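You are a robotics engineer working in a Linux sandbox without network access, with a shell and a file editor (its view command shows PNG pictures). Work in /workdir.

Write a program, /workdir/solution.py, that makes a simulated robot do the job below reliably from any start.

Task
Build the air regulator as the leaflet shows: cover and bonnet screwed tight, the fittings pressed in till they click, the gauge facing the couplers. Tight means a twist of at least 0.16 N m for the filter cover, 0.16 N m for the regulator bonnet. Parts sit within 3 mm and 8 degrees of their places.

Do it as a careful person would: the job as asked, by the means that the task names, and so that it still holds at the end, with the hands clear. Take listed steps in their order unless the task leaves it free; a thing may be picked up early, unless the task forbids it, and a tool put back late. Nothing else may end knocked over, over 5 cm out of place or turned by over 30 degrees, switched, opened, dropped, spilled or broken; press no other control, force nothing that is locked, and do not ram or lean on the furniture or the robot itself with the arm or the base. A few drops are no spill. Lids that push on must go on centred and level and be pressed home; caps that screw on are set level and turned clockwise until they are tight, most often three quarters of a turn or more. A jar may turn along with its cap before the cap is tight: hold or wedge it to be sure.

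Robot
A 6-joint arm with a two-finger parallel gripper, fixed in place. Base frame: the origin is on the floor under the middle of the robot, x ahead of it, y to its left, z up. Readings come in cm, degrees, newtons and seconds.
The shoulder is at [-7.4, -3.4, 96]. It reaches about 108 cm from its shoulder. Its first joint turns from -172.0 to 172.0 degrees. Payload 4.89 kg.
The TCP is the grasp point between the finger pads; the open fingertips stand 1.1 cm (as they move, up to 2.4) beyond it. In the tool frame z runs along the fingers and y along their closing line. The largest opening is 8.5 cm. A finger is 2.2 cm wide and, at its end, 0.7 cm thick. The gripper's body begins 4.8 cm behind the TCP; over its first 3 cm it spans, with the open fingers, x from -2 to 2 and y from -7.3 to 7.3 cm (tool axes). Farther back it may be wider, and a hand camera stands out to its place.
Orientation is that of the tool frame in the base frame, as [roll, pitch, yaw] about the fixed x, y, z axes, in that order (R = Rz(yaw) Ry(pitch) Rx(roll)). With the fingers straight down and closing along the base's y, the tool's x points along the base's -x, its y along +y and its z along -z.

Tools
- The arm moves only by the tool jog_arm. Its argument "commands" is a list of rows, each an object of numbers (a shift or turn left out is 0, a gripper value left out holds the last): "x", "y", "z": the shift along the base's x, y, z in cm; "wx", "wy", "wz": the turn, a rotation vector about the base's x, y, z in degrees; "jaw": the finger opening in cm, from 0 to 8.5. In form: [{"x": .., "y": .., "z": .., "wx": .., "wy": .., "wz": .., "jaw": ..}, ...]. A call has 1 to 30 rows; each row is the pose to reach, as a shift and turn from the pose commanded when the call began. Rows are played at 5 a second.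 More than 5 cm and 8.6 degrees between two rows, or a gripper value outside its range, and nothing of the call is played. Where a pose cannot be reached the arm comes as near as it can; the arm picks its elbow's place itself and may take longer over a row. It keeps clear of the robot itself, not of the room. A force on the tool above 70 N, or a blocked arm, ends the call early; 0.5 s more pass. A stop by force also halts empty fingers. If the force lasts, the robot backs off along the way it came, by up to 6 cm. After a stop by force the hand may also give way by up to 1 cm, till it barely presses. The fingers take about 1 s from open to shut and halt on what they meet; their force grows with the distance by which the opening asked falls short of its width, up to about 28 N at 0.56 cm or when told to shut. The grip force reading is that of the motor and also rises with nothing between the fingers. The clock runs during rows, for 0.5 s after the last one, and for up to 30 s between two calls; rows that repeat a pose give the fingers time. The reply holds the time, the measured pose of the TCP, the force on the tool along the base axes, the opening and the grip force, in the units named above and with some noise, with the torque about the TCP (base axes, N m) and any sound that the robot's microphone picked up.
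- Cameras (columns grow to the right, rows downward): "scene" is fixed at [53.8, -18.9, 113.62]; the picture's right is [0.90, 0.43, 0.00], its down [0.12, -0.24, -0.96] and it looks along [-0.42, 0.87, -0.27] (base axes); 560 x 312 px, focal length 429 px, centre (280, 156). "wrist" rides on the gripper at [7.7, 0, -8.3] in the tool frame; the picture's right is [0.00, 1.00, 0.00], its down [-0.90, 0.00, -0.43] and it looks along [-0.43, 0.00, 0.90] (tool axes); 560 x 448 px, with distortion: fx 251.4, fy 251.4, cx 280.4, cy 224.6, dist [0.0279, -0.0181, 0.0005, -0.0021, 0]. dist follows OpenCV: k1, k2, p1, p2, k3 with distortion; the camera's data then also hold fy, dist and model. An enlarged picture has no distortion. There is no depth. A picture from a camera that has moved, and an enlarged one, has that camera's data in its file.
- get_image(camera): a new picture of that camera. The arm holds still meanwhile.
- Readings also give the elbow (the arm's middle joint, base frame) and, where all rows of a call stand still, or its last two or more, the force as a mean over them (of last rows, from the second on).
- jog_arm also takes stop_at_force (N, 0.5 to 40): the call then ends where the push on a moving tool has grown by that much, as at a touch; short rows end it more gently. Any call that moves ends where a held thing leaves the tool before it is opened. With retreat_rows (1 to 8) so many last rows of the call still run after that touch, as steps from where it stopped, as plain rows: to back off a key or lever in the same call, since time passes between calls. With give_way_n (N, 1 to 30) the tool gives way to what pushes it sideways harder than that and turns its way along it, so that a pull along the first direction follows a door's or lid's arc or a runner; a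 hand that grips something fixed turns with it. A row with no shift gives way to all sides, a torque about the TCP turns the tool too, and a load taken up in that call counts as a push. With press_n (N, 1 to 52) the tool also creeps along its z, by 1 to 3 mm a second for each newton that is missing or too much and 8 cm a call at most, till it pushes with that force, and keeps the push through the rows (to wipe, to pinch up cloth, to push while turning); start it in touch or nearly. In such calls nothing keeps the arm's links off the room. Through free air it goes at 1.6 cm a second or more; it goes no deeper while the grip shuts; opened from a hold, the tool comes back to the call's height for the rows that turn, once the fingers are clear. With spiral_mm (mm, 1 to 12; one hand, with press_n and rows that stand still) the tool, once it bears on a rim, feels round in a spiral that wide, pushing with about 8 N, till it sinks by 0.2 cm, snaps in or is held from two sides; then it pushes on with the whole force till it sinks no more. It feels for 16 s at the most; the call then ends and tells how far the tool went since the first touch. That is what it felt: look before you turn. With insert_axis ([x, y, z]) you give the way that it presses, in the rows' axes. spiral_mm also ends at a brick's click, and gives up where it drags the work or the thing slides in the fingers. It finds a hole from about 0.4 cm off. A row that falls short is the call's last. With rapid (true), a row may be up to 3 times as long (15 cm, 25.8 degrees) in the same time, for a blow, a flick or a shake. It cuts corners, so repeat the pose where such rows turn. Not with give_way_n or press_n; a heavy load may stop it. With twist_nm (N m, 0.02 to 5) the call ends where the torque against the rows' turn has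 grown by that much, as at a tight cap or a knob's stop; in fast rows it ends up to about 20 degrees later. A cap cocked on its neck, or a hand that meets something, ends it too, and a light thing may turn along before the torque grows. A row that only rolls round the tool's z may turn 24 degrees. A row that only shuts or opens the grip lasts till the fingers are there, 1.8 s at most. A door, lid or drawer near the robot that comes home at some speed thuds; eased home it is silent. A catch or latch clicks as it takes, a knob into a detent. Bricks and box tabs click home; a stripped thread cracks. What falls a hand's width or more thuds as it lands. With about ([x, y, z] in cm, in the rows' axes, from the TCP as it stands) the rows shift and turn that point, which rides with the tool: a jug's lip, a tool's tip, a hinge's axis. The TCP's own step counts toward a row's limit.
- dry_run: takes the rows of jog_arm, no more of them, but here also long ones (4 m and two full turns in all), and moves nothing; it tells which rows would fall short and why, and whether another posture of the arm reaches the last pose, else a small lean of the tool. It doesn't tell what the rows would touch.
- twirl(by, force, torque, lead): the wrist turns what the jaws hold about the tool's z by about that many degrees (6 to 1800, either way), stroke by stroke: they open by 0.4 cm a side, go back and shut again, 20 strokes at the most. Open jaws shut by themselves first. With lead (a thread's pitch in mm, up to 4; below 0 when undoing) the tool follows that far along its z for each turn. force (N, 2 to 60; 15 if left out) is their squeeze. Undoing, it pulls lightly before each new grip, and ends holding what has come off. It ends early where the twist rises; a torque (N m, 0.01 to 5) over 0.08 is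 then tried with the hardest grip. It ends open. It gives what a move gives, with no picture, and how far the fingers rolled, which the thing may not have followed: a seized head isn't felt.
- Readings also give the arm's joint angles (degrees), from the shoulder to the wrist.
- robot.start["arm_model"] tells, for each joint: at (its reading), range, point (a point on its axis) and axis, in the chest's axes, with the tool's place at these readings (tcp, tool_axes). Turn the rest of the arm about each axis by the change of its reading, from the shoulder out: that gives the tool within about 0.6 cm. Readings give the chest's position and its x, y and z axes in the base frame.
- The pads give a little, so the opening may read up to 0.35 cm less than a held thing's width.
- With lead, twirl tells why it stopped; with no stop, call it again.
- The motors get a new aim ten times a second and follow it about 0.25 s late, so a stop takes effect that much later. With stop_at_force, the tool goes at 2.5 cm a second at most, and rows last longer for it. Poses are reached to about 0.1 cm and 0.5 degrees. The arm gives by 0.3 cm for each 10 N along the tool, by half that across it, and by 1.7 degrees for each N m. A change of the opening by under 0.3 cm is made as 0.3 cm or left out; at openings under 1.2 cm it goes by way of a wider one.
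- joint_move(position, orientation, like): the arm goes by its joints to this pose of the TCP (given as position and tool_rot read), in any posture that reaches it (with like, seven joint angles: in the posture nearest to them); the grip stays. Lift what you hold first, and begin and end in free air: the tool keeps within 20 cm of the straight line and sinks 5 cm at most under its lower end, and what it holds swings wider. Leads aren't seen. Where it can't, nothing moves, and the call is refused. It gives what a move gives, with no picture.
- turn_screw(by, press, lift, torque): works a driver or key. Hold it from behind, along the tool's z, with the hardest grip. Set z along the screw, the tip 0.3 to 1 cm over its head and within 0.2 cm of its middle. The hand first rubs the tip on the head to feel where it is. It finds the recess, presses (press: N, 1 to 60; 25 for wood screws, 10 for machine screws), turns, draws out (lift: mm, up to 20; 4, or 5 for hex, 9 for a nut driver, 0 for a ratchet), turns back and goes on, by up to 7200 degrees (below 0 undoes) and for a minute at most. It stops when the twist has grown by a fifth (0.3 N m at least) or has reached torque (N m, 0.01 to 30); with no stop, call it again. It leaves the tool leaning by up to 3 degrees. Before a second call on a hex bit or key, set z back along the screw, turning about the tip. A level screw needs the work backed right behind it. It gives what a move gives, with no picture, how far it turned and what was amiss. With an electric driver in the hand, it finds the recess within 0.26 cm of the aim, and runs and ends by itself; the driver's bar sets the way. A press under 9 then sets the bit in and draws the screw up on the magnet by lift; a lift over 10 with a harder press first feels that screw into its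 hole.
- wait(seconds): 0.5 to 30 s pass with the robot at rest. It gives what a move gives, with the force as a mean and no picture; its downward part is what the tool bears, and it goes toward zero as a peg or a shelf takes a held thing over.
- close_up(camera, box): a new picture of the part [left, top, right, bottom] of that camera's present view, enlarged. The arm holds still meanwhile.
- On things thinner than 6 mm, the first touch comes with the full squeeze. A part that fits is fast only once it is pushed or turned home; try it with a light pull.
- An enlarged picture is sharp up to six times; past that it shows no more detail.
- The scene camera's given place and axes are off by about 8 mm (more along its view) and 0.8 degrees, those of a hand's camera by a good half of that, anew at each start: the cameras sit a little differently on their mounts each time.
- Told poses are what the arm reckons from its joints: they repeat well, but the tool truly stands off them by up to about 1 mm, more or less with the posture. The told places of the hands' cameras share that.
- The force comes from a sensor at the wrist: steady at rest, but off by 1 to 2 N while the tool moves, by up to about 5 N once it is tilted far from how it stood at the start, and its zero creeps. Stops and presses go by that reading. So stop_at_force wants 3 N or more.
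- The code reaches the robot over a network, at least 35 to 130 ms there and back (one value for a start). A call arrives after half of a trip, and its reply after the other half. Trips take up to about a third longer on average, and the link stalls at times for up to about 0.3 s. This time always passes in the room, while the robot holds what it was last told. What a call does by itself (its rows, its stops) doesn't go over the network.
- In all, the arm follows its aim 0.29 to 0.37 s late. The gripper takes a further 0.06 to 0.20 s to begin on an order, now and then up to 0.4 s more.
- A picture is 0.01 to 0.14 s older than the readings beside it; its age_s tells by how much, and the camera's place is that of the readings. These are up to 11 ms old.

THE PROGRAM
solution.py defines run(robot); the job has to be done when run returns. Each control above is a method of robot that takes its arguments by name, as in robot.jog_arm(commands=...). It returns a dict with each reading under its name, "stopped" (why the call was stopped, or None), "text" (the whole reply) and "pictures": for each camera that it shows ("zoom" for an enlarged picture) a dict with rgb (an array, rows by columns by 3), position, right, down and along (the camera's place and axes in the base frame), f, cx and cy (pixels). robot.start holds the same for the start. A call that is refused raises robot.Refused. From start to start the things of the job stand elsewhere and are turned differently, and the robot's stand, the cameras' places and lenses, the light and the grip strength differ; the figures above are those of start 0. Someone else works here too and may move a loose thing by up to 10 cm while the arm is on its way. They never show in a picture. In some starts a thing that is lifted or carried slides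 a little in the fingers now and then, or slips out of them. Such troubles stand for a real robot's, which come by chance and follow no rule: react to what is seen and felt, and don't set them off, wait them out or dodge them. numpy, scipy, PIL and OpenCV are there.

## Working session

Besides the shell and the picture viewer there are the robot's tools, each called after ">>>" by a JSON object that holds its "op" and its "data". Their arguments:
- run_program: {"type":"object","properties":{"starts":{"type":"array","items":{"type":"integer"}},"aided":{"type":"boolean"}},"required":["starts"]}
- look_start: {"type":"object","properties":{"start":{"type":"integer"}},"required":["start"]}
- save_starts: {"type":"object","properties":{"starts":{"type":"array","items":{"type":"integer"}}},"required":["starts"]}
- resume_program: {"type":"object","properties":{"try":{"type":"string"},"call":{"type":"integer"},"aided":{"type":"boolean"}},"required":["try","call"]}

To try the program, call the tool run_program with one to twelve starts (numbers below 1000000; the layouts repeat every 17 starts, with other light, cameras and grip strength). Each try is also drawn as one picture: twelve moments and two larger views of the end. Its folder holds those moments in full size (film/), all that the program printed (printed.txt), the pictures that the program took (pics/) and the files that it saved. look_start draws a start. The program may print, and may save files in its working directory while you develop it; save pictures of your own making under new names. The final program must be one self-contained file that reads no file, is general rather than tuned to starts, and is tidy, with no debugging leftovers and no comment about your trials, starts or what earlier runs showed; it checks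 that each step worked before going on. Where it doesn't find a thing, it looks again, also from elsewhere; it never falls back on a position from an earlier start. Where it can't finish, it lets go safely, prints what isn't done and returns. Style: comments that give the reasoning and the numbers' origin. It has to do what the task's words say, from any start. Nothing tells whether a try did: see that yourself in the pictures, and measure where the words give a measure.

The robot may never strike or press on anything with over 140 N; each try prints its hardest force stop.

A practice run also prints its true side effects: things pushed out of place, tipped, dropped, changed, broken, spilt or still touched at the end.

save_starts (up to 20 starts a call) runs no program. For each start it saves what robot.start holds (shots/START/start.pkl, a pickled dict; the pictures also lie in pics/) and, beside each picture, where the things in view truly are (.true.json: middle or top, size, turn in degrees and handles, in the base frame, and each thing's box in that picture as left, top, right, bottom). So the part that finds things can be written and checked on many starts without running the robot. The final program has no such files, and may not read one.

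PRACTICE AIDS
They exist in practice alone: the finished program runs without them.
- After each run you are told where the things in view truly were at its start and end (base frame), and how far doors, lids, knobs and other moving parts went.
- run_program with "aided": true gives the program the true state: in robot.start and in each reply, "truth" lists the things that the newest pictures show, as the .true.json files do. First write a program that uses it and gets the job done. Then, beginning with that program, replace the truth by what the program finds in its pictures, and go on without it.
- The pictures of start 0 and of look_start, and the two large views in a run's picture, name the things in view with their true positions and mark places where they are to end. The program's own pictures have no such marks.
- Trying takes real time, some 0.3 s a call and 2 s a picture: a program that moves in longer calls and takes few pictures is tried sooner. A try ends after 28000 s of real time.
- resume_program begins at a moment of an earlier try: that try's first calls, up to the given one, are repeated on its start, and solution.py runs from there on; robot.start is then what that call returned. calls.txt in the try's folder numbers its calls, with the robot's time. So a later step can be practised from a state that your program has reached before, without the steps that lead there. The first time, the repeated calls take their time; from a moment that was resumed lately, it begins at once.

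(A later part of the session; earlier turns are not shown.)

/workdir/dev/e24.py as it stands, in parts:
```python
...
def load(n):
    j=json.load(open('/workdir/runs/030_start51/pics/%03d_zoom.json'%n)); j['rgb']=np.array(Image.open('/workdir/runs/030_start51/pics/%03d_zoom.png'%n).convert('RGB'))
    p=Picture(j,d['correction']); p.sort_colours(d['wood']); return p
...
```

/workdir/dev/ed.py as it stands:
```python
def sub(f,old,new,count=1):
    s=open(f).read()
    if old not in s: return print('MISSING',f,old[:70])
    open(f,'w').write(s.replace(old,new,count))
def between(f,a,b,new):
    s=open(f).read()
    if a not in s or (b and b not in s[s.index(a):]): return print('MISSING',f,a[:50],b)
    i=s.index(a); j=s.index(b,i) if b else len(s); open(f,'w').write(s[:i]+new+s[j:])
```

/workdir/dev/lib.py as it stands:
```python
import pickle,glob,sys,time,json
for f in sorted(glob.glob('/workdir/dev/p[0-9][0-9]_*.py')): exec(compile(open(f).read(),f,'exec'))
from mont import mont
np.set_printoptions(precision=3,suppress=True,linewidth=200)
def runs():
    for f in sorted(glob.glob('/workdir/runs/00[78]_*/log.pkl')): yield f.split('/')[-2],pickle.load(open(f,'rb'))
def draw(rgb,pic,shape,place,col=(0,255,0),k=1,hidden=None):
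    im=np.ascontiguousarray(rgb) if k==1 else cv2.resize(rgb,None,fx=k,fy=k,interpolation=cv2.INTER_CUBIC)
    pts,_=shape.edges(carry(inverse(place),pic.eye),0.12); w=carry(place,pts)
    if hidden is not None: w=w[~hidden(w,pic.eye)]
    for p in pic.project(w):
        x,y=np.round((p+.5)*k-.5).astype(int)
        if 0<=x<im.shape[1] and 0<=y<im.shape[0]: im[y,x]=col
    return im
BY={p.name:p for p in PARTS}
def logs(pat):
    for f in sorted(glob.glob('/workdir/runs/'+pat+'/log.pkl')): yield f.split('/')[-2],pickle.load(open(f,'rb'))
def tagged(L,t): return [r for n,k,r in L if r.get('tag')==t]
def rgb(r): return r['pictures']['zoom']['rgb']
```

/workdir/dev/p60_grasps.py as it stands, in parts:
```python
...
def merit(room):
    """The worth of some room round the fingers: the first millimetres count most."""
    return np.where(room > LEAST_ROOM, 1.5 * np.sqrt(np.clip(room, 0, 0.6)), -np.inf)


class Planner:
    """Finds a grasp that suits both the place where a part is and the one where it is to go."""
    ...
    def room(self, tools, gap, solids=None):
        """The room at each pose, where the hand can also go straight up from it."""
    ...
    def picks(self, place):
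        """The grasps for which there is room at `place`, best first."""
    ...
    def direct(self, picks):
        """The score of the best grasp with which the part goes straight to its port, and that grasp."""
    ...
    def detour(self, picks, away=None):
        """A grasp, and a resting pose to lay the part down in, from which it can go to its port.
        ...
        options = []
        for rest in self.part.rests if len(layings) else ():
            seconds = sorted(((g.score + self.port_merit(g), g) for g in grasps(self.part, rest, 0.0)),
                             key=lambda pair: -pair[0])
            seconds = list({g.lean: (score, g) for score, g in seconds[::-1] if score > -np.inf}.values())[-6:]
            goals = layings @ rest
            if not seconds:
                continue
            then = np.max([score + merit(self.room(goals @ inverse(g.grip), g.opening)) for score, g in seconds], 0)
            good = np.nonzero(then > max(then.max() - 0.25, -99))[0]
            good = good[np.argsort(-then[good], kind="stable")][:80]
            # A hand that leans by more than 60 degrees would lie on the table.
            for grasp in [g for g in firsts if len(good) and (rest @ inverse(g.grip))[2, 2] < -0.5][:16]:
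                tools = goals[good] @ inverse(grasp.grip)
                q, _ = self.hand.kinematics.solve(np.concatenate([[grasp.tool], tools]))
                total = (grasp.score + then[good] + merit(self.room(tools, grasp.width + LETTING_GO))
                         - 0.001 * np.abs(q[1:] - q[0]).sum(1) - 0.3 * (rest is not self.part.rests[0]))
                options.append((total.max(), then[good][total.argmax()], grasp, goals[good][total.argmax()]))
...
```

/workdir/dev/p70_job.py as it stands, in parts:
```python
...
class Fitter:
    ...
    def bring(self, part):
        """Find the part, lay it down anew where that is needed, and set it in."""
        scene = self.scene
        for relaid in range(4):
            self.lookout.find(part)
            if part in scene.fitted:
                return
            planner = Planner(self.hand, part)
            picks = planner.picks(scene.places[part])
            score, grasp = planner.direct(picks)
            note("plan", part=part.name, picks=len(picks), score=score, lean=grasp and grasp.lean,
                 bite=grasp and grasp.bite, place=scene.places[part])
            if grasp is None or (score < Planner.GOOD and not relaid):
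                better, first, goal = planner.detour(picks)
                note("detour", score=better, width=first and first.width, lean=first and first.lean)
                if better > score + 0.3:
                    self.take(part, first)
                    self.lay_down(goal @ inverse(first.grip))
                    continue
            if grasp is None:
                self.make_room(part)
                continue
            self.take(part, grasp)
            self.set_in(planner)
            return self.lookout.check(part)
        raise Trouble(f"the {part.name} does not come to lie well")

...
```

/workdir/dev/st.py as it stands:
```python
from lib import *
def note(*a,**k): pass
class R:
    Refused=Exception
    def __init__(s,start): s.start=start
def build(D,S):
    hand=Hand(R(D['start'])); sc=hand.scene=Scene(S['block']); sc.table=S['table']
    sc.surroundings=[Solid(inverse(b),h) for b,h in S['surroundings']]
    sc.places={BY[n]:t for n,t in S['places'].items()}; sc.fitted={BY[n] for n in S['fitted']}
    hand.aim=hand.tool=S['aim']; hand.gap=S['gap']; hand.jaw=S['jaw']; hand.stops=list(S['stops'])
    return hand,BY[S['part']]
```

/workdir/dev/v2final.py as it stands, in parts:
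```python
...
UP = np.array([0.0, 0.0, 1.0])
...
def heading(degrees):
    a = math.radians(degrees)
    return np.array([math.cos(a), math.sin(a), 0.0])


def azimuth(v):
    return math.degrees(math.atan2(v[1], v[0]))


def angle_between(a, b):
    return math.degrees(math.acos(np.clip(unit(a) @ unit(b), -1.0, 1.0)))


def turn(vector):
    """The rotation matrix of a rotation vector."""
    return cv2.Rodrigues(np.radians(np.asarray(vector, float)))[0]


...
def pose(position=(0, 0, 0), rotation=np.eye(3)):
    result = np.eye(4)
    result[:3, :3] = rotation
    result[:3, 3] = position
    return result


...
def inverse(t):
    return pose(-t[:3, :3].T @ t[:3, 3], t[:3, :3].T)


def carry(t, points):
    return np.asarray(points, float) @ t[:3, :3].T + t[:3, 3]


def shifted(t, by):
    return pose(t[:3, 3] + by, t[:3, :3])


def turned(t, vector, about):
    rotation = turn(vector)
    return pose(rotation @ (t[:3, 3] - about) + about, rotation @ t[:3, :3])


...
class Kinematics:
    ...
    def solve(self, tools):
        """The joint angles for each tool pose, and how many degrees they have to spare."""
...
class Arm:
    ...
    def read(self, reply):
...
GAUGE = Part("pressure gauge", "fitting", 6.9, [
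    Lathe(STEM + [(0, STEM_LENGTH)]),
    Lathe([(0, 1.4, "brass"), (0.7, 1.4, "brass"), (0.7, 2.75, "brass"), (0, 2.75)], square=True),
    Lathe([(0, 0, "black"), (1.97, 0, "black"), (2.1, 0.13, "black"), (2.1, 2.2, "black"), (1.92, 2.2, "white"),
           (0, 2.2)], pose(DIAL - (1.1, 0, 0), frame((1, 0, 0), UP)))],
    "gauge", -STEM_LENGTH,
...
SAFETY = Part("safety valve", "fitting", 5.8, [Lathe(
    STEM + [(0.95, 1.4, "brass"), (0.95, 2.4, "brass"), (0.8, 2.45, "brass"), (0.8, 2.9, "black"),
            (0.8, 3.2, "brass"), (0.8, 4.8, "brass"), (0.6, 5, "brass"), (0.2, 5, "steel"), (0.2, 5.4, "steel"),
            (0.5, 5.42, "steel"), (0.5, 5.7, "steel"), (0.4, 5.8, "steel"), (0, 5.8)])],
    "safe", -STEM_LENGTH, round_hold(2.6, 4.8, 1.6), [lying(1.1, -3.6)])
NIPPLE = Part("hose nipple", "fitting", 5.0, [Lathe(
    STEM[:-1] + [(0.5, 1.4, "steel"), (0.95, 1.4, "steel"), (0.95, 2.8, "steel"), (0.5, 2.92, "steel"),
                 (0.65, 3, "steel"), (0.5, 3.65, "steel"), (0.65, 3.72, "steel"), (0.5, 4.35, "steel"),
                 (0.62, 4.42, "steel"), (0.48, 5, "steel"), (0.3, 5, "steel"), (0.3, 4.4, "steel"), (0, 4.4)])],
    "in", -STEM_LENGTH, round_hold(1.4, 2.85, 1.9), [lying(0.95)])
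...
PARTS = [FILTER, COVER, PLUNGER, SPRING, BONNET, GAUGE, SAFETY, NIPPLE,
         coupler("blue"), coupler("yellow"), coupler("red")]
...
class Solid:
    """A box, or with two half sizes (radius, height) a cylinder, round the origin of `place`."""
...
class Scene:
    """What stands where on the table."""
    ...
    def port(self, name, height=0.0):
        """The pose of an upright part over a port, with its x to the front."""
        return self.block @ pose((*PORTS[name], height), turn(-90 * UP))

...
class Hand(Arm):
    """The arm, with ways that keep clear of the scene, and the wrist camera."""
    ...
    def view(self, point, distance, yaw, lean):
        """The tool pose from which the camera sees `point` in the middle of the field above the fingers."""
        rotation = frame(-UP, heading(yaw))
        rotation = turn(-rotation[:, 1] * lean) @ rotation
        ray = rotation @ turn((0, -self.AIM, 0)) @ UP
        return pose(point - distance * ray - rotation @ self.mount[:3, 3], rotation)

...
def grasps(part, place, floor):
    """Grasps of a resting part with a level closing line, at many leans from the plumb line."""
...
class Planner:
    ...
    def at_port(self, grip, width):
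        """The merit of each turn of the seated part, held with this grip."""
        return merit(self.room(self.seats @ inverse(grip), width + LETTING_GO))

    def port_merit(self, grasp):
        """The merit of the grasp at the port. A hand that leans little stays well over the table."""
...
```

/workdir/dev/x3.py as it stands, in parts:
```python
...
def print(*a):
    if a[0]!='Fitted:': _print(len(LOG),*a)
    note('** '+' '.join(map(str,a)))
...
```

```bash
cd /workdir/dev; cp p60_grasps.py /tmp/p60_old.py; cp p70_job.py /tmp/p70_old.py
cat > e29.py <<'EOF'
exec(open('st.py').read())
if len(sys.argv)>3: exec(open(sys.argv[3]).read())
D=pickle.load(open('scenes.pkl','rb')); rng=np.random.default_rng(1); bad=tot=none=0
for name in sorted(D)[int(sys.argv[1]):int(sys.argv[2])]:
    start,B,sur,pl=D[name]
    H=Hand(R(start)); S=H.scene=Scene(B); S.surroundings=[Solid(*x) for x in sur]; S.places={BY[k]:v for k,v in pl.items()}
    for part in PARTS:
        if part not in S.places: continue
        c=carry(S.places[part],part.middle)
        H.aim=H.view(carry(B,(0,0,0)),30,azimuth(c)+180,10)
        P=Planner(H,part); pk=P.picks(S.places[part]); sc,g=P.direct(pk)
        if sc<Planner.GOOD:
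            t0=time.time(); s2,g2,goal=P.detour(pk); t1=time.time()-t0; res=[]
            if g2:
                for yaw in (-6,0,6):
                    S.places[part]=shifted(turned(goal,UP*yaw,carry(goal,part.middle)),np.r_[rng.uniform(-.5,.5,2),0])
                    Q=Planner(H,part); res.append(Q.direct(Q.picks(S.places[part]))[0])
                bad+=sum(r==-np.inf for r in res); tot+=3
            else: none+=1
            print(name[4:],part.name,'picks',len(pk),'direct %.2f detour %.2f'%(sc,s2),np.round(res,2),'%.1fs'%t1,flush=True)
        S.places[part]=S.port(part.port,part.seat); S.fitted.add(part)
print('second grasp missing',bad,'of',tot,'no detour',none)
EOF
cat > /tmp/e.py <<'EOF'
from ed import *
sub('p60_grasps.py','''            then = np.max([score + merit(self.room(goals @ inverse(g.grip), g.opening)) for score, g in seconds], 0)
''','''            # A part turns a little as it is let go, so the second grasp has to do for 8 degrees either way.
            astray = [layings @ pose(rotation=turn(UP * yaw)) @ rest for yaw in (-8, 8)]
            then = np.max([score + merit(np.min([self.room(lain @ inverse(g.grip), g.opening) for lain in astray], 0))
                           for score, g in seconds], 0)
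''')
sub('p70_job.py','''                better, first, goal = planner.detour(picks)
''','''                # A spot that has not served once is not tried again.
                away = carry(scene.places[part], part.middle) if relaid else None
                better, first, goal = planner.detour(picks, away)
''')
EOF
PYTHONPATH=. python /tmp/e.py
export OMP_NUM_THREADS=1 OPENBLAS_NUM_THREADS=1
(timeout 560 python e29.py 0 17 /tmp/p60_old.py > /tmp/old.txt 2>&1 &) ; timeout 560 python e29.py 0 17 > /tmp/new.txt 2>&1; sleep 5; echo OLD; cat /tmp/old.txt; echo NEW; cat /tmp/new.txt
```

```text
OLD
start3 hose nipple picks 203 direct -inf detour 2.42 [2.37 2.37 2.37] 1.0s
start3 red coupler picks 152 direct -inf detour 2.68 [2.6  2.63 2.63] 5.9s
start10 safety valve picks 29 direct -inf detour 2.78 [2.69 2.69 2.69] 2.9s
start10 hose nipple picks 171 direct -inf detour 2.42 [2.37 2.37 2.37] 1.5s
start11 hose nipple picks 34 direct -inf detour 2.42 [-inf 2.37 2.37] 1.9s
start11 yellow coupler picks 95 direct -inf detour 2.99 [2.97 2.97 2.97] 6.9s
start13 filter cover picks 298 direct -inf detour 3.18 [3.13 3.13 3.13] 12.2s
start13 hose nipple picks 16 direct -inf detour 2.53 [2.48 2.48 2.48] 1.7s
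start13 blue coupler picks 245 direct -inf detour 3.13 [3.09 3.09 3.09] 6.2s
start15 filter cover picks 395 direct -inf detour 3.18 [3.11 3.13 3.13] 10.9s
start15 safety valve picks 47 direct -inf detour 2.78 [2.69 2.69 2.69] 2.5s
start15 hose nipple picks 4 direct -inf detour 2.34 [2.29 2.29 2.29] 0.9s
start2 red coupler picks 187 direct -inf detour 2.68 [2.63 2.63 2.63] 6.4s
start4 safety valve picks 82 direct 2.00 detour 2.78 [2.69 2.56 2.56] 2.3s
start4 hose nipple picks 85 direct -inf detour 2.42 [2.37 2.37 2.37] 2.0s
start4 yellow coupler picks 215 direct -inf detour 2.99 [2.97 2.97 2.97] 7.7s
start4 red coupler picks 202 direct -inf detour 2.68 [2.63 2.63 2.54] 5.2s
start6 red coupler picks 12 direct -inf detour 2.68 [2.55 2.63 2.6 ] 6.5s
second grasp missing 1 of 54 no detour 0
NEW
start3 hose nipple picks 203 direct -inf detour 2.42 [2.37 2.37 2.37] 1.5s
start3 red coupler picks 152 direct -inf detour 2.68 [2.63 2.63 2.63] 6.0s
start10 safety valve picks 29 direct -inf detour 2.78 [2.69 2.69 2.69] 2.1s
start10 hose nipple picks 171 direct -inf detour 2.42 [2.37 2.37 2.37] 1.9s
start11 hose nipple picks 34 direct -inf detour 2.42 [2.37 2.37 2.37] 2.0s
start11 yellow coupler picks 95 direct -inf detour 2.99 [2.97 2.97 2.97] 7.5s
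start13 filter cover picks 298 direct -inf detour 3.18 [3.13 3.13 3.13] 14.5s
start13 hose nipple picks 16 direct -inf detour 2.53 [2.48 2.48 2.48] 2.0s
start13 blue coupler picks 245 direct -inf detour 3.13 [3.09 3.09 3.09] 7.1s
start15 filter cover picks 395 direct -inf detour 3.18 [3.13 3.13 3.13] 12.1s
start15 safety valve picks 47 direct -inf detour 2.78 [2.69 2.69 2.69] 2.2s
start15 hose nipple picks 4 direct -inf detour 2.34 [2.29 2.29 2.29] 1.2s
start2 red coupler picks 187 direct -inf detour 2.68 [2.63 2.63 2.63] 6.6s
start4 safety valve picks 82 direct 2.00 detour 2.78 [2.69 2.56 2.56] 3.5s
start4 hose nipple picks 85 direct -inf detour 2.42 [2.37 2.37 2.37] 2.2s
start4 yellow coupler picks 215 direct -inf detour 2.99 [2.97 2.97 2.97] 5.3s
start4 red coupler picks 202 direct -inf detour 2.68 [2.63 2.63 2.63] 5.9s
start6 red coupler picks 12 direct -inf detour 2.68 [2.63 2.63 2.63] 5.9s
second grasp missing 0 of 54 no detour 0
```

```bash
cd /workdir/dev; cat > e30.py <<'EOF'
exec(open('st.py').read())
D=pickle.load(open('scenes.pkl','rb')); rng=np.random.default_rng(1)
parts=[GAUGE,SAFETY,NIPPLE]+PARTS[-3:]
G={p:[g for g in grasps(p,p.rests[0],0.0) if not g.spare and angle_between(-g.grip[:3,2],UP)<=90] for p in parts}
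for name in sorted(D)[int(sys.argv[1]):int(sys.argv[2])]:
    start,B,sur,pl=D[name]; worst={p:[] for p in parts}
    for yaw in (-7,-3,3,7):
        B2=shifted(turned(B,UP*yaw,B[:3,3]),heading(rng.uniform(0,360))*1.0)
        H=Hand(R(start)); S=H.scene=Scene(B2); S.surroundings=[Solid(*x) for x in sur]; S.places={BY[k]:v for k,v in pl.items()}
        for part in PARTS:
            if part in parts:
                P=Planner(H,part); worst[part].append(max(P.port_merit(g) for g in G[part]))
            S.places[part]=S.port(part.port,part.seat); S.fitted.add(part)
    print(name[4:],{p.name[:6]:(round(float(min(v)),2),round(float(max(v)),2)) for p,v in worst.items()},flush=True)
EOF
export OMP_NUM_THREADS=1 OPENBLAS_NUM_THREADS=1
(timeout 560 python e30.py 0 9 > /tmp/o1.txt 2>&1 &) ; timeout 560 python e30.py 9 17 > /tmp/o2.txt 2>&1; sleep 45; cat /tmp/o1.txt /tmp/o2.txt
```

```text
(no output)
```

```bash
cd /workdir/dev; ls -la /tmp/o1.txt /tmp/o2.txt; cat /tmp/o1.txt /tmp/o2.txt; pgrep -af e30; wc -l e30.py; python - <<'EOF'
import pickle
print(sorted(pickle.load(open('scenes.pkl','rb'))))
EOF
time timeout 300 python e30.py 0 1; echo rc $?
```

```text
-rw-r--r-- 1 agent agent 0 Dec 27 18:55 /tmp/o1.txt
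-rw-r--r-- 1 agent agent 0 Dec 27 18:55 /tmp/o2.txt
8968 timeout 560 python e30.py 0 9
14 e30.py
['013_start3', '014_start10', '014_start11', '014_start13', '014_start15', '014_start16', '014_start2', '014_start4', '014_start6']
start3 {'pressu': (1.11, 1.11), 'safety': (1.09, 1.09), 'hose n': (0.63, 0.7), 'blue c': (1.11, 1.11), 'yellow': (1.11, 1.11), 'red co': (1.11, 1.11)}
rc 0
real	1m24.462s
user	1m23.271s
sys	0m0.075s
```

```bash
cd /workdir/dev; cat /tmp/o1.txt; kill 8968 8971 2>/dev/null; cat > e31.py <<'EOF'
exec(open('st.py').read())
import os
rng=np.random.default_rng(1); part=NIPPLE
G=[g for g in grasps(part,part.rests[0],0.0) if not g.spare and angle_between(-g.grip[:3,2],UP)<=90]
logs={}
for f in sorted(glob.glob('/workdir/runs/0[23]*/log2.pkl')):
    if os.path.getsize(f)>3e7: logs[int(f.split('start')[1].split('/')[0])%17]=f
print('layouts',sorted(logs))
for lay in sorted(logs)[int(sys.argv[1])::2]:
    d=pickle.load(open(logs[lay],'rb')); B=d['block']; start=d['start']; seen={}
    for n,k,r in d['log']:
        for t in r.get('truth') or []:
            if t['name']=='wooden stand': seen[carry(inverse(B),t['centre'])[0]>0]=t
    if 'arm_model' not in start or len(seen)<2: print(lay,'no data',logs[lay]); continue
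    sur=[Solid(pose(t['centre'],turn(UP*t['yaw'])),(8.1,2.6,1.1)) for t in seen.values()]
    sur+=[Solid(B@pose((0,45,0)),(100,20,100)),Solid(B@pose((-68,0,0)),(20,100,100))]
    res=[]
    for yaw in (-7,0,7):
        for a in (0,180):
            B2=shifted(turned(B,UP*yaw,B[:3,3]),B[:3,:3]@heading(a+rng.uniform(-60,60)))
            H=Hand(R(start)); S=H.scene=Scene(B2); S.surroundings=sur
            for p in PARTS[:7]: S.places[p]=S.port(p.port,p.seat); S.fitted.add(p)
            P=Planner(H,part); res.append(max(P.port_merit(g) for g in G))
    print(lay,np.round(res,2),flush=True); del d
EOF
export OMP_NUM_THREADS=1 OPENBLAS_NUM_THREADS=1
timeout 550 python e31.py 0 > /tmp/o1.txt 2>&1 & timeout 550 python e31.py 1 > /tmp/o2.txt 2>&1; wait; cat /tmp/o1.txt /tmp/o2.txt
```

```text
start3 {'pressu': (1.11, 1.11), 'safety': (1.09, 1.09), 'hose n': (0.63, 0.7), 'blue c': (1.11, 1.11), 'yellow': (1.11, 1.11), 'red co': (1.11, 1.11)}
layouts [0, 1, 2, 3, 4, 5, 6, 7, 8, 9, 10, 11, 12, 13, 14, 15, 16]
0 [0.65 0.65 0.65 0.66 0.65 0.65]
2 [0.78 0.78 0.87 0.87 0.87 0.87]
4 [0.76 0.76 0.76 0.63 0.76 0.76]
6 [0.72 0.73 0.72 0.72 0.87 0.87]
8 [0.8 0.8 0.7 0.7 0.7 0.7]
10 [0.74 0.79 0.74 0.74 0.74 0.78]
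12 [0.75 0.75 0.75 0.75 0.87 0.87]
14 [0.63 0.63 0.77 0.77 0.77 0.77]
16 [0.63 0.63 0.71 0.63 0.71 0.63]
layouts [0, 1, 2, 3, 4, 5, 6, 7, 8, 9, 10, 11, 12, 13, 14, 15, 16]
1 [0.63 0.63 0.63 0.63 0.63 0.63]
3 [0.63 0.63 0.73 0.73 0.73 0.73]
5 [0.72 0.72 0.87 0.72 0.87 0.87]
7 [0.7  0.72 0.7  0.7  0.7  0.76]
9 [0.72 0.68 0.68 0.68 0.68 0.8 ]
11 [0.77 0.63 0.77 0.77 0.77 0.77]
13 [0.7  0.7  0.87 0.7  0.87 0.87]
15 [-inf -inf -inf -inf -inf -inf]
```

```bash
cd /workdir/dev; cat > e32.py <<'EOF'
exec(open('st.py').read())
D=pickle.load(open('scenes.pkl','rb')); rng=np.random.default_rng(1); part=NIPPLE
G=[g for g in grasps(part,part.rests[0],0.0) if not g.spare and angle_between(-g.grip[:3,2],UP)<=90]
start,B,sur,pl=D['014_start15']
for p,h in sur: print((inverse(B)@p)[:3,3].round(1),round(azimuth((inverse(B)@p)[:3,0])),h)
for yaw in (-7,-3,0,3,7):
    res=[]
    for mv in ((0,0),(1,0),(-1,0),(0,1),(0,-1)):
        B2=shifted(turned(B,UP*yaw,B[:3,3]),B[:3,:3]@np.r_[mv,0])
        H=Hand(R(start)); S=H.scene=Scene(B2); S.surroundings=[Solid(*x) for x in sur]; S.places={BY[k]:v for k,v in pl.items()}
        for p in PARTS[:7]: S.places[p]=S.port(p.port,p.seat); S.fitted.add(p)
        P=Planner(H,part); m=[P.port_merit(g) for g in G]; res.append(max(m))
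        if yaw==0 and mv==(0,0):
            for g,v in zip(G,m):
                if v>-np.inf:
                    a=P.at_port(g.grip,g.width); tools=P.seats@inverse(g.grip)
                    print('lean',g.lean,'bite %.2f'%g.bite,[(round(azimuth(B[:3,:3].T@-t[:3,2])),round(float(x),2),H.kinematics.solve([t])[1].round(0)[0]) for t,x in zip(tools,a) if x>-np.inf])
    print(yaw,np.round(res,2),flush=True)
EOF
time python e32.py
```

```text
[-25.5  -7.4  -1.7] 19 [8.1 2.6 1.1]
[22.5 -2.1 -1.7] 0 [8.1 2.6 1.1]
[10.4 33.7  6.9] -6 [21.6   4.   17.15]
[11.4 63.7 -2.8] 0 [100.  20. 100.]
[-68.   0.   0.] 0 [ 20. 100. 100.]
[74. -0.  0.] 0 [ 20. 100.   8.]
-7 [0.4  0.4  0.4  0.4  0.63]
-3 [0.4 0.4 0.4 0.4 0.4]
lean -25 bite 1.16 [(-120, 0.89, np.float64(4.0)), (-30, 0.89, np.float64(13.0)), (-20, 0.65, np.float64(9.0))]
0 [0.63 0.63 0.4  0.63 0.63]
3 [0.63 0.63 0.63 0.63 0.63]
7 [0.63 0.63 0.63 0.63 0.63]
real	0m27.045s
user	0m27.012s
sys	0m0.132s
```

```bash
cd /workdir/dev; python final.py; python -m py_compile ../solution.py && cp ../solution.py v3final.py; diff v2final.py ../solution.py
```

```text
unused local edges spacing
unused local edges eye
never read: ['run']
undefined: set()
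2250 lines
1591c1591,1594
<             then = np.max([score + merit(self.room(goals @ inverse(g.grip), g.opening)) for score, g in seconds], 0)
---
>             # A part turns a little as it is let go, so the second grasp has to do for 8 degrees either way.
>             astray = [layings @ pose(rotation=turn(UP * yaw)) @ rest for yaw in (-8, 8)]
>             then = np.max([score + merit(np.min([self.room(lain @ inverse(g.grip), g.opening) for lain in astray], 0))
>                            for score, g in seconds], 0)
2071c2074,2076
<                 better, first, goal = planner.detour(picks)
---
>                 # A spot that has not served once is not tried again.
>                 away = carry(scene.places[part], part.middle) if relaid else None
>                 better, first, goal = planner.detour(picks, away)
```

>>> {"op": "run_program", "data": {"starts": [72,73,74,75,76,77,78,79,80,81,82,83]}}

```text
start 72: the program ran to its end; ended at 899 s after 386 calls; force stops 0; side effects: none; picture: runs/037_start72/film.png
truly, at the start (base frame, cm): filter element middle [13.2, 95.1, 76.0], turned 8.0 degrees; valve plunger middle [28.6, 43.6, 76.5], turned 22.0 degrees; coil spring middle [50.7, 37.0, 75.5], turned -111.0 degrees; hose nipple middle [22.8, 90.6, 74.9], turned 29.0 degrees; red coupler middle [35.4, 80.5, 75.1], turned -172.0 degrees; yellow coupler middle [18.5, 84.2, 75.1], turned -137.0 degrees; blue coupler middle [48.5, 63.0, 75.1], turned -72.0 degrees; safety valve middle [38.3, 69.9, 74.9], turned 128.0 degrees; pressure gauge middle [41.7, 28.4, 75.1], turned 171.0 degrees; filter cover middle [6.1, 68.5, 76.1], turned 141.0 degrees; regulator bonnet middle [25.5, 34.7, 75.9], turned -50.0 degrees; regulator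 block middle [29.0, 64.3, 75.9], turned -45.0 degrees; wooden stand middle [43.5, 47.0, 75.1], turned -45.0 degrees
truly, at the end (base frame, cm): hose nipple middle [21.0, 68.4, 77.9], turned 149.0 degrees; red coupler middle [23.8, 65.4, 78.0], turned 174.0 degrees; yellow coupler middle [26.5, 62.4, 78.0], turned -169.0 degrees; blue coupler middle [29.3, 59.4, 78.0], turned -152.0 degrees; safety valve middle [32.1, 56.4, 78.3], turned -57.0 degrees; pressure gauge middle [35.2, 60.6, 78.9], turned -48.0 degrees; filter cover middle [25.8, 70.9, 79.5], turned 149.0 degrees; regulator bonnet middle [30.5, 65.8, 80.0], turned -96.0 degrees; regulator block middle [28.8, 64.5, 75.9], turned -47.0 degrees; wooden stand middle [43.5, 47.0, 75.1], turned -45.0 degrees; leaflet middle [50.0, 89.7, 87.3], turned -40.0 degrees; wooden stand middle [11.7, 78.8, 75.1], turned -45.0 degrees
Fitted: filter element
Fitted: filter cover
Fitted: valve plunger
Fitted: coil spring
Fitted: regulator bonnet
Fitted: pressure gauge
Fitted: safety valve
Fitted: hose nipple
Fitted: blue coupler
Fitted: yellow coupler
Fitted: red coupler
The regulator is built.

start 73: the program ran to its end; ended at 849 s after 359 calls; force stops 0; side effects: none; picture: runs/037_start73/film.png
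truly, at the start (base frame, cm): filter element middle [37.8, 42.7, 76.0], turned 30.0 degrees; valve plunger middle [40.1, 64.9, 76.5], turned 163.0 degrees; coil spring middle [60.8, 25.7, 75.5], turned -32.0 degrees; hose nipple middle [40.1, 84.2, 75.0], turned -38.0 degrees; red coupler middle [8.2, 72.5, 75.1], turned 89.0 degrees; yellow coupler middle [27.5, 48.3, 75.1], turned -101.0 degrees; blue coupler middle [59.0, 44.2, 75.1], turned -35.0 degrees; safety valve middle [42.6, 35.4, 74.9], turned -173.0 degrees; pressure gauge middle [57.9, 53.1, 75.1], turned -140.0 degrees; filter cover middle [32.0, 75.3, 76.1], turned 50.0 degrees; regulator bonnet middle [50.0, 63.9, 75.9], turned 141.0 degrees; regulator block middle [39.6, 53.7, 75.9], turned -45.0 degrees; wooden stand middle [54.1, 36.4, 75.1], turned -45.0 degrees; wooden stand middle [22.3, 68.2, 75.1], turned -45.0 degrees
truly, at the end (base frame, cm): hose nipple middle [31.5, 57.3, 77.9], turned -67.0 degrees; red coupler middle [34.4, 54.4, 78.0], turned 164.0 degrees; yellow coupler middle [37.4, 51.6, 78.0], turned -170.0 degrees; blue coupler middle [40.3, 48.7, 78.0], turned -154.0 degrees; safety valve middle [43.2, 45.8, 78.3], turned -42.0 degrees; pressure gauge middle [46.1, 50.2, 78.9], turned -45.0 degrees; filter cover middle [36.2, 60.0, 79.5], turned 35.0 degrees; regulator bonnet middle [41.2, 55.1, 80.0], turned -47.0 degrees; wooden stand middle [54.1, 36.4, 75.1], turned -45.0 degrees; regulator block middle [39.5, 53.8, 75.9], turned -45.0 degrees; leaflet middle [58.2, 82.0, 87.3], turned -52.0 degrees; wooden stand middle [22.3, 68.2, 75.1], turned -45.0 degrees
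Fitted: filter element
Trouble: the filter cover is no longer where it was
Fitted: filter cover
Fitted: valve plunger
Fitted: coil spring
Fitted: regulator bonnet
Fitted: pressure gauge
Fitted: safety valve
Fitted: hose nipple
Fitted: blue coupler
Fitted: yellow coupler
Fitted: red coupler
The regulator is built.

start 74: the program ran to its end; ended at 786 s after 347 calls; force stops 0; side effects: none; picture: runs/037_start74/film.png
truly, at the start (base frame, cm): filter element middle [35.5, 72.8, 76.0], turned -152.0 degrees; valve plunger middle [25.6, 54.9, 76.5], turned -56.0 degrees; coil spring middle [39.3, 67.6, 75.5], turned 95.0 degrees; hose nipple middle [24.3, 78.9, 74.9], turned 15.0 degrees; red coupler middle [26.3, 62.5, 75.1], turned -45.0 degrees; yellow coupler middle [13.3, 54.0, 75.1], turned 73.0 degrees; blue coupler middle [66.8, 46.6, 75.1], turned 106.0 degrees; safety valve middle [58.3, 53.8, 74.9], turned 139.0 degrees; pressure gauge middle [66.2, 27.3, 75.1], turned 144.0 degrees; filter cover middle [20.4, 48.9, 76.1], turned -49.0 degrees; regulator bonnet middle [49.4, 25.7, 75.9], turned 80.0 degrees; cylinder liner middle [86.3, 12.0, 76.5], turned -45.0 degrees; wooden stand middle [54.1, 36.4, 75.1], turned -45.0 degrees; valve plate middle [95.5, 6.4, 74.5], turned -48.0 degrees
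truly, at the end (base frame, cm): hose nipple middle [31.7, 57.8, 77.9], turned 129.0 degrees; red coupler middle [34.5, 54.8, 78.0], turned 174.0 degrees; yellow coupler middle [37.3, 51.8, 78.0], turned -160.0 degrees; blue coupler middle [40.1, 48.8, 78.0], turned -171.0 degrees; safety valve middle [42.9, 45.8, 78.3], turned -43.0 degrees; pressure gauge middle [46.0, 50.1, 78.9], turned -47.0 degrees; filter cover middle [36.5, 60.3, 79.5], turned -177.0 degrees; regulator bonnet middle [41.2, 55.2, 80.0], turned -53.0 degrees; wooden stand middle [54.1, 36.4, 75.1], turned -45.0 degrees; regulator block middle [39.6, 53.9, 75.9], turned -47.0 degrees; leaflet middle [64.5, 76.6, 87.3], turned -43.0 degrees; wooden stand middle [21.3, 70.8, 75.1], turned -50.0 degrees
Fitted: filter element
Fitted: filter cover
Fitted: valve plunger
Fitted: coil spring
Fitted: regulator bonnet
Fitted: pressure gauge
Fitted: safety valve
Fitted: hose nipple
Fitted: blue coupler
Fitted: yellow coupler
Fitted: red coupler
The regulator is built.

start 75: the program ran to its end; ended at 914 s after 405 calls; force stops 0; side effects: none; picture: runs/037_start75/film.png
truly, at the start (base frame, cm): filter element middle [75.8, 27.8, 76.0], turned -136.0 degrees; valve plunger middle [46.4, 36.2, 76.5], turned -175.0 degrees; coil spring middle [64.1, 25.1, 75.5], turned 5.0 degrees; hose nipple middle [69.0, 33.9, 74.9], turned -162.0 degrees; red coupler middle [75.7, 47.9, 75.1], turned -163.0 degrees; yellow coupler middle [64.5, 40.1, 75.1], turned -117.0 degrees; blue coupler middle [69.2, 16.4, 75.1], turned -5.0 degrees; safety valve middle [44.0, 19.8, 74.9], turned 144.0 degrees; pressure gauge middle [64.4, 5.7, 75.1], turned -123.0 degrees; filter cover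 middle [73.6, 41.1, 76.1], turned -42.0 degrees; regulator bonnet middle [74.1, 8.8, 75.9], turned 7.0 degrees; regulator block middle [56.0, 25.0, 75.9], turned -90.0 degrees; wooden stand middle [54.0, 2.5, 75.1], turned -90.0 degrees; wooden stand middle [54.0, 47.5, 75.1], turned -90.0 degrees; leaflet middle [91.5, 22.6, 87.3], turned -93.0 degrees
truly, at the end (base frame, cm): hose nipple middle [53.0, 33.2, 77.9], turned 157.0 degrees; red coupler middle [52.9, 29.1, 78.0], turned 119.0 degrees; yellow coupler middle [52.9, 25.0, 78.0], turned 144.0 degrees; blue coupler middle [52.9, 20.9, 78.0], turned 128.0 degrees; safety valve middle [53.0, 16.8, 78.3], turned -98.0 degrees; pressure gauge middle [58.1, 17.8, 78.9], turned -90.0 degrees; filter cover middle [58.2, 31.8, 79.5], turned 83.0 degrees; regulator bonnet middle [58.1, 24.8, 80.0], turned -44.0 degrees; wooden stand middle [54.0, 2.5, 75.1], turned -90.0 degrees; regulator block middle [56.0, 25.0, 75.9], turned -90.0 degrees; leaflet middle [91.5, 22.6, 87.3], turned -93.0 degrees; wooden stand middle [54.0, 47.5, 75.1], turned -90.0 degrees
Fitted: filter element
Fitted: filter cover
Fitted: valve plunger
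Fitted: coil spring
Fitted: regulator bonnet
Fitted: pressure gauge
Fitted: safety valve
Trouble: the hose nipple slipped out of the fingers
Fitted: hose nipple
Fitted: blue coupler
Fitted: yellow coupler
Fitted: red coupler
The regulator is built.

start 76: the program ran to its end; ended at 840 s after 354 calls; force stops 0; side effects: none; picture: runs/037_start76/film.png
truly, at the start (base frame, cm): filter element middle [20.7, 75.7, 76.0], turned -17.0 degrees; valve plunger middle [26.2, 68.4, 76.5], turned -56.0 degrees; coil spring middle [57.4, 38.7, 75.5], turned -168.0 degrees; hose nipple middle [26.8, 75.4, 74.9], turned -130.0 degrees; red coupler middle [37.6, 63.8, 75.1], turned -50.0 degrees; yellow coupler middle [37.2, 77.3, 75.1], turned 80.0 degrees; blue coupler middle [32.3, 41.2, 75.1], turned -93.0 degrees; safety valve middle [49.9, 48.3, 74.9], turned -48.0 degrees; pressure gauge middle [22.6, 47.7, 75.1], turned 65.0 degrees; filter cover middle [0.0, 63.1, 76.1], turned 42.0 degrees; regulator bonnet middle [57.7, 50.0, 75.9], turned -160.0 degrees; regulator block middle [32.5, 53.7, 75.9], turned -45.0 degrees; wooden stand middle [15.2, 68.2, 75.1], turned -45.0 degrees; wooden stand middle [47.0, 36.4, 75.1], turned -45.0 degrees; leaflet middle [54.3, 82.6, 87.3], turned -46.0 degrees
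truly, at the end (base frame, cm): hose nipple middle [24.5, 58.0, 77.9], turned 138.0 degrees; red coupler middle [27.2, 55.0, 78.0], turned 161.0 degrees; yellow coupler middle [30.0, 51.9, 78.0], turned -164.0 degrees; blue coupler middle [32.7, 48.9, 78.0], turned -177.0 degrees; safety valve middle [35.4, 45.8, 78.3], turned -39.0 degrees; pressure gauge middle [38.6, 50.0, 78.9], turned -48.0 degrees; filter cover middle [29.3, 60.5, 79.5], turned 130.0 degrees; regulator bonnet middle [34.0, 55.2, 80.0], turned -35.0 degrees; wooden stand middle [47.0, 36.4, 75.1], turned -45.0 degrees; regulator block middle [32.3, 54.0, 75.9], turned -48.0 degrees; leaflet middle [54.3, 82.6, 87.3], turned -46.0 degrees; wooden stand middle [15.2, 68.2, 75.1], turned -45.0 degrees
Trouble: the filter element is no longer where it was
Fitted: filter element
Fitted: filter cover
Fitted: valve plunger
Fitted: coil spring
Fitted: regulator bonnet
Fitted: pressure gauge
Fitted: safety valve
Fitted: hose nipple
Fitted: blue coupler
Fitted: yellow coupler
Fitted: red coupler
The regulator is built.

start 77: the program ran to its end; ended at 827 s after 346 calls; force stops 0; side effects: none; picture: runs/037_start77/film.png
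truly, at the start (base frame, cm): filter element middle [17.7, 80.2, 76.0], turned -97.0 degrees; valve plunger middle [52.3, 45.3, 76.5], turned -38.0 degrees; coil spring middle [37.4, 74.1, 75.5], turned 52.0 degrees; hose nipple middle [30.5, 81.7, 74.9], turned -104.0 degrees; red coupler middle [8.4, 64.9, 75.1], turned 130.0 degrees; yellow coupler middle [26.9, 41.7, 75.1], turned 18.0 degrees; blue coupler middle [18.4, 49.3, 75.1], turned 47.0 degrees; safety valve middle [14.9, 55.9, 74.9], turned 131.0 degrees; pressure gauge middle [35.0, 38.6, 75.1], turned 157.0 degrees; filter cover middle [30.1, 71.5, 76.1], turned 165.0 degrees; regulator bonnet middle [44.5, 44.7, 75.9], turned 138.0 degrees; wooden stand middle [43.6, 33.9, 75.1], turned -62.0 degrees; cylinder liner middle [75.7, 15.6, 76.5], turned -45.0 degrees
truly, at the end (base frame, cm): hose nipple middle [21.0, 60.8, 77.9], turned 140.0 degrees; red coupler middle [23.9, 58.0, 78.0], turned 170.0 degrees; yellow coupler middle [26.8, 55.1, 78.0], turned -160.0 degrees; blue coupler middle [29.7, 52.2, 78.0], turned -160.0 degrees; safety valve middle [32.6, 49.3, 78.3], turned -43.0 degrees; pressure gauge middle [35.6, 53.7, 78.9], turned -45.0 degrees; filter cover middle [25.6, 63.6, 79.5], turned -30.0 degrees; regulator bonnet middle [30.6, 58.6, 80.0], turned -49.0 degrees; regulator block middle [29.0, 57.3, 75.9], turned -45.0 degrees; wooden stand middle [43.6, 33.9, 75.1], turned -62.0 degrees; leaflet middle [56.8, 80.1, 87.3], turned -45.0 degrees; wooden stand middle [11.7, 71.8, 75.1], turned -45.0 degrees
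Fitted: filter element
Fitted: filter cover
Fitted: valve plunger
Fitted: coil spring
Fitted: regulator bonnet
Fitted: pressure gauge
Fitted: safety valve
Fitted: hose nipple
Fitted: blue coupler
Fitted: yellow coupler
Fitted: red coupler
The regulator is built.

start 78: the program ran to its end; ended at 819 s after 355 calls; force stops 0; side effects: none; picture: runs/037_start78/film.png
truly, at the start (base frame, cm): filter element middle [34.6, 63.8, 76.0], turned 121.0 degrees; valve plunger middle [65.7, 41.9, 76.5], turned -22.0 degrees; coil spring middle [37.4, 72.5, 75.5], turned 109.0 degrees; hose nipple middle [31.2, 77.4, 74.9], turned 48.0 degrees; red coupler middle [10.6, 49.9, 75.1], turned -167.0 degrees; yellow coupler middle [21.8, 47.5, 75.1], turned -158.0 degrees; blue coupler middle [23.7, 40.5, 75.1], turned -173.0 degrees; safety valve middle [25.1, 36.8, 74.9], turned 145.0 degrees; pressure gauge middle [42.0, 57.6, 75.1], turned -169.0 degrees; filter cover middle [16.1, 56.1, 76.1], turned -120.0 degrees; regulator bonnet middle [52.7, 47.0, 75.9], turned -116.0 degrees; wooden stand middle [11.7, 71.8, 75.1], turned -45.0 degrees; regulator block middle [29.0, 57.3, 75.9], turned -45.0 degrees
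truly, at the end (base frame, cm): hose nipple middle [21.4, 60.2, 77.9], turned 136.0 degrees; red coupler middle [24.4, 57.4, 78.0], turned 166.0 degrees; yellow coupler middle [27.3, 54.5, 78.0], turned -137.0 degrees; blue coupler middle [30.2, 51.6, 78.0], turned 176.0 degrees; safety valve middle [33.2, 48.8, 78.3], turned -46.0 degrees; pressure gauge middle [36.1, 53.2, 78.9], turned -45.0 degrees; filter cover middle [26.1, 63.0, 79.5], turned -130.0 degrees; regulator bonnet middle [31.1, 58.1, 80.0], turned -112.0 degrees; wooden stand middle [43.5, 40.0, 75.1], turned -45.0 degrees; regulator block middle [29.4, 56.7, 75.9], turned -44.0 degrees; leaflet middle [53.0, 80.8, 87.3], turned -49.0 degrees; wooden stand middle [11.7, 71.8, 75.1], turned -45.0 degrees
Fitted: filter element
Fitted: filter cover
Fitted: valve plunger
Fitted: coil spring
Fitted: regulator bonnet
Fitted: pressure gauge
Fitted: safety valve
Fitted: hose nipple
Fitted: blue coupler
Fitted: yellow coupler
Fitted: red coupler
The regulator is built.

start 79: the program ran to its end; ended at 896 s after 391 calls; force stops 0; side effects: none; picture: runs/037_start79/film.png
truly, at the start (base frame, cm): filter element middle [3.5, 77.1, 76.0], turned 85.0 degrees; valve plunger middle [28.8, 79.9, 76.5], turned 136.0 degrees; coil spring middle [44.0, 60.9, 75.5], turned 55.0 degrees; hose nipple middle [9.3, 91.8, 74.9], turned 84.0 degrees; red coupler middle [5.7, 56.7, 75.1], turned 22.0 degrees; yellow coupler middle [39.4, 66.5, 75.1], turned -28.0 degrees; blue coupler middle [52.3, 37.6, 75.1], turned -96.0 degrees; safety valve middle [22.6, 40.3, 74.9], turned -36.0 degrees; pressure gauge middle [17.1, 60.1, 75.1], turned 65.0 degrees; filter cover middle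 [-0.8, 61.7, 76.1], turned -179.0 degrees; regulator bonnet middle [60.4, 65.4, 75.9], turned -27.0 degrees; cylinder liner middle [75.7, 22.6, 76.5], turned -45.0 degrees; wooden stand middle [43.5, 47.0, 75.1], turned -45.0 degrees
truly, at the end (base frame, cm): hose nipple middle [21.0, 68.5, 77.9], turned 130.0 degrees; red coupler middle [23.7, 65.4, 78.0], turned 18.0 degrees; yellow coupler middle [26.4, 62.3, 78.0], turned 180.0 degrees; blue coupler middle [29.1, 59.2, 78.0], turned 167.0 degrees; safety valve middle [31.9, 56.2, 78.3], turned -48.0 degrees; pressure gauge middle [35.1, 60.4, 78.9], turned -48.0 degrees; filter cover middle [25.8, 70.9, 79.5], turned -11.0 degrees; regulator bonnet middle [30.5, 65.6, 80.0], turned -3.0 degrees; regulator block middle [28.8, 64.4, 75.9], turned -49.0 degrees; wooden stand middle [43.5, 47.0, 75.1], turned -45.0 degrees; leaflet middle [40.3, 90.1, 87.3], turned -47.0 degrees; wooden stand middle [11.7, 78.8, 75.1], turned -45.0 degrees
Fitted: filter element
Fitted: filter cover
Fitted: valve plunger
Fitted: coil spring
Fitted: regulator bonnet
Fitted: pressure gauge
Fitted: safety valve
Fitted: hose nipple
Trouble: the fingers missed the blue coupler
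Fitted: blue coupler
Fitted: yellow coupler
Trouble: the red coupler slipped out of the fingers
Fitted: red coupler
The regulator is built.

start 80: the program ran to its end; ended at 799 s after 344 calls; force stops 0; side effects: none; picture: runs/037_start80/film.png
truly, at the start (base frame, cm): filter element middle [36.0, 72.9, 76.0], turned -107.0 degrees; valve plunger middle [36.0, 34.0, 76.5], turned -14.0 degrees; coil spring middle [33.5, 26.2, 75.5], turned 19.0 degrees; hose nipple middle [6.1, 76.8, 74.9], turned 147.0 degrees; red coupler middle [18.5, 55.9, 75.1], turned -39.0 degrees; yellow coupler middle [40.8, 61.9, 75.1], turned 117.0 degrees; blue coupler middle [56.0, 54.4, 75.1], turned 124.0 degrees; safety valve middle [60.0, 34.5, 74.9], turned 126.0 degrees; pressure gauge middle [51.4, 23.4, 75.1], turned 101.0 degrees; filter cover middle [23.5, 41.4, 76.1], turned -16.0 degrees; regulator bonnet middle [66.8, 46.1, 75.9], turned -27.0 degrees; wooden stand middle [15.2, 68.2, 75.1], turned -45.0 degrees; regulator block middle [32.5, 53.7, 75.9], turned -45.0 degrees
truly, at the end (base frame, cm): hose nipple middle [24.6, 57.3, 77.9], turned 114.0 degrees; red coupler middle [27.4, 54.4, 78.0], turned -142.0 degrees; yellow coupler middle [30.3, 51.5, 78.0], turned -161.0 degrees; blue coupler middle [33.2, 48.6, 78.0], turned -161.0 degrees; safety valve middle [36.1, 45.7, 78.3], turned -48.0 degrees; pressure gauge middle [39.1, 50.1, 78.9], turned -45.0 degrees; filter cover middle [29.2, 60.0, 79.5], turned -82.0 degrees; regulator bonnet middle [34.2, 55.1, 80.0], turned 18.0 degrees; wooden stand middle [47.0, 36.4, 75.1], turned -45.0 degrees; regulator block middle [32.5, 53.7, 75.9], turned -45.0 degrees;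 leaflet middle [54.2, 79.5, 87.3], turned -44.0 degrees; wooden stand middle [15.2, 68.2, 75.1], turned -45.0 degrees
Fitted: filter element
Fitted: filter cover
Fitted: valve plunger
Fitted: coil spring
Fitted: regulator bonnet
Fitted: pressure gauge
Fitted: safety valve
Fitted: hose nipple
Fitted: blue coupler
Fitted: yellow coupler
Fitted: red coupler
The regulator is built.

start 81: the program ran to its end; ended at 891 s after 394 calls; force stops 0; side effects: none; picture: runs/037_start81/film.png
truly, at the start (base frame, cm): filter element middle [40.1, 71.8, 76.0], turned -152.0 degrees; valve plunger middle [39.6, 62.2, 76.5], turned -32.0 degrees; coil spring middle [35.6, 37.1, 75.5], turned -50.0 degrees; hose nipple middle [19.0, 70.9, 74.9], turned -31.0 degrees; red coupler middle [20.3, 38.7, 75.1], turned 173.0 degrees; yellow coupler middle [7.8, 45.2, 75.1], turned 149.0 degrees; blue coupler middle [35.3, 20.3, 75.1], turned 73.0 degrees; safety valve middle [40.3, 28.5, 74.9], turned -96.0 degrees; pressure gauge middle [66.5, 30.0, 75.1], turned 40.0 degrees; filter cover middle [32.0, 86.1, 76.1], turned -1.0 degrees; regulator bonnet middle [59.1, 35.4, 75.9], turned -19.0 degrees; wooden stand middle [50.6, 32.9, 75.1], turned -45.0 degrees; regulator block middle [36.1, 50.2, 75.9], turned -45.0 degrees
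truly, at the end (base frame, cm): hose nipple middle [28.1, 53.9, 77.9], turned 103.0 degrees; red coupler middle [31.0, 51.0, 78.0], turned 165.0 degrees; yellow coupler middle [33.8, 48.1, 78.0], turned -154.0 degrees; blue coupler middle [36.7, 45.1, 78.0], turned -166.0 degrees; safety valve middle [39.6, 42.2, 78.3], turned -54.0 degrees; pressure gauge middle [42.6, 46.5, 78.9], turned -46.0 degrees; filter cover middle [32.8, 56.6, 79.5], turned 148.0 degrees; regulator bonnet middle [37.7, 51.5, 80.0], turned -30.0 degrees; wooden stand middle [50.6, 32.9, 75.1], turned -45.0 degrees; regulator block middle [36.1, 50.2, 75.9], turned -46.0 degrees; leaflet middle [60.1, 73.9, 87.3], turned -45.0 degrees; wooden stand middle [18.7, 64.7, 75.1], turned -45.0 degrees
Fitted: filter element
Fitted: filter cover
Fitted: valve plunger
Fitted: coil spring
Fitted: regulator bonnet
Fitted: pressure gauge
Fitted: safety valve
Fitted: hose nipple
Fitted: blue coupler
Trouble: the yellow coupler slipped out of the fingers
Fitted: yellow coupler
Fitted: red coupler
The regulator is built.

start 82: the program ran to its end; ended at 823 s after 355 calls; force stops 0; side effects: none; picture: runs/037_start82/film.png
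truly, at the start (base frame, cm): filter element middle [41.1, 80.0, 76.0], turned 118.0 degrees; valve plunger middle [60.8, 51.7, 76.5], turned -20.0 degrees; coil spring middle [63.7, 45.3, 75.5], turned 29.0 degrees; hose nipple middle [10.5, 77.7, 74.9], turned -119.0 degrees; red coupler middle [41.6, 71.5, 75.1], turned 42.0 degrees; yellow coupler middle [26.3, 47.9, 75.1], turned 50.0 degrees; blue coupler middle [45.6, 32.3, 75.1], turned -50.0 degrees; safety valve middle [46.6, 69.4, 74.9], turned 167.0 degrees; pressure gauge middle [36.4, 46.9, 75.1], turned -37.0 degrees; filter cover middle [28.0, 83.0, 76.1], turned -94.0 degrees; regulator bonnet middle [56.4, 58.0, 75.9], turned -26.0 degrees; cylinder liner middle [82.7, 22.6, 76.5], turned -45.0 degrees
truly, at the end (base frame, cm): hose nipple middle [28.0, 68.0, 77.9], turned 142.0 degrees; red coupler middle [30.9, 65.1, 78.0], turned 136.0 degrees; yellow coupler middle [33.9, 62.2, 78.0], turned -160.0 degrees; blue coupler middle [36.8, 59.3, 78.0], turned -162.0 degrees; safety valve middle [39.7, 56.5, 78.3], turned -32.0 degrees; pressure gauge middle [42.6, 60.9, 78.9], turned -44.0 degrees; filter cover middle [32.7, 70.7, 79.5], turned -151.0 degrees; regulator bonnet middle [37.7, 65.8, 80.0], turned -27.0 degrees; wooden stand middle [50.6, 47.0, 75.1], turned -45.0 degrees; regulator block middle [36.0, 64.4, 75.9], turned -45.0 degrees; leaflet middle [61.9, 83.1, 87.3], turned -37.0 degrees; wooden stand middle [18.7, 78.8, 75.1], turned -45.0 degrees
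Fitted: filter element
Fitted: filter cover
Fitted: valve plunger
Fitted: coil spring
Fitted: regulator bonnet
Fitted: pressure gauge
Fitted: safety valve
Fitted: hose nipple
Fitted: blue coupler
Fitted: yellow coupler
Fitted: red coupler
The regulator is built.

start 83: the program ran to its end; ended at 887 s after 383 calls; force stops 0; side effects: none; picture: runs/037_start83/film.png
truly, at the start (base frame, cm): filter element middle [48.0, 83.1, 76.0], turned -54.0 degrees; valve plunger middle [61.7, 53.2, 76.5], turned 146.0 degrees; coil spring middle [72.3, 56.4, 75.5], turned -2.0 degrees; hose nipple middle [8.6, 79.7, 74.9], turned -93.0 degrees; red coupler middle [35.5, 87.5, 75.1], turned 16.0 degrees; yellow coupler middle [37.0, 51.2, 75.1], turned 55.0 degrees; blue coupler middle [60.7, 62.0, 75.1], turned -15.0 degrees; safety valve middle [40.8, 79.5, 74.9], turned 81.0 degrees; pressure gauge middle [54.5, 68.7, 75.1], turned -135.0 degrees; filter cover middle [3.8, 82.3, 76.1], turned -104.0 degrees; regulator bonnet middle [71.9, 45.9, 75.9], turned 137.0 degrees; wooden stand middle [16.3, 80.8, 75.1], turned -26.0 degrees
truly, at the end (base frame, cm): hose nipple middle [31.7, 71.5, 77.9], turned -154.0 degrees; red coupler middle [34.6, 68.6, 78.0], turned 164.0 degrees; yellow coupler middle [37.5, 65.7, 78.0], turned -170.0 degrees; blue coupler middle [40.3, 62.8, 78.0], turned -171.0 degrees; safety valve middle [43.3, 59.9, 78.3], turned -42.0 degrees; pressure gauge middle [46.2, 64.2, 78.9], turned -45.0 degrees; filter cover middle [36.4, 74.2, 79.5], turned -40.0 degrees; regulator bonnet middle [41.3, 69.2, 80.0], turned -38.0 degrees; wooden stand middle [54.1, 50.6, 75.1], turned -45.0 degrees; regulator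 block middle [39.7, 67.8, 75.9], turned -45.0 degrees; leaflet middle [71.1, 84.5, 87.3], turned -51.0 degrees
Fitted: filter element
Fitted: filter cover
Fitted: valve plunger
Trouble: the coil spring is no longer where it was
Fitted: coil spring
Fitted: regulator bonnet
Fitted: pressure gauge
Fitted: safety valve
Fitted: hose nipple
Fitted: blue coupler
Fitted: yellow coupler
Fitted: red coupler
The regulator is built.
```

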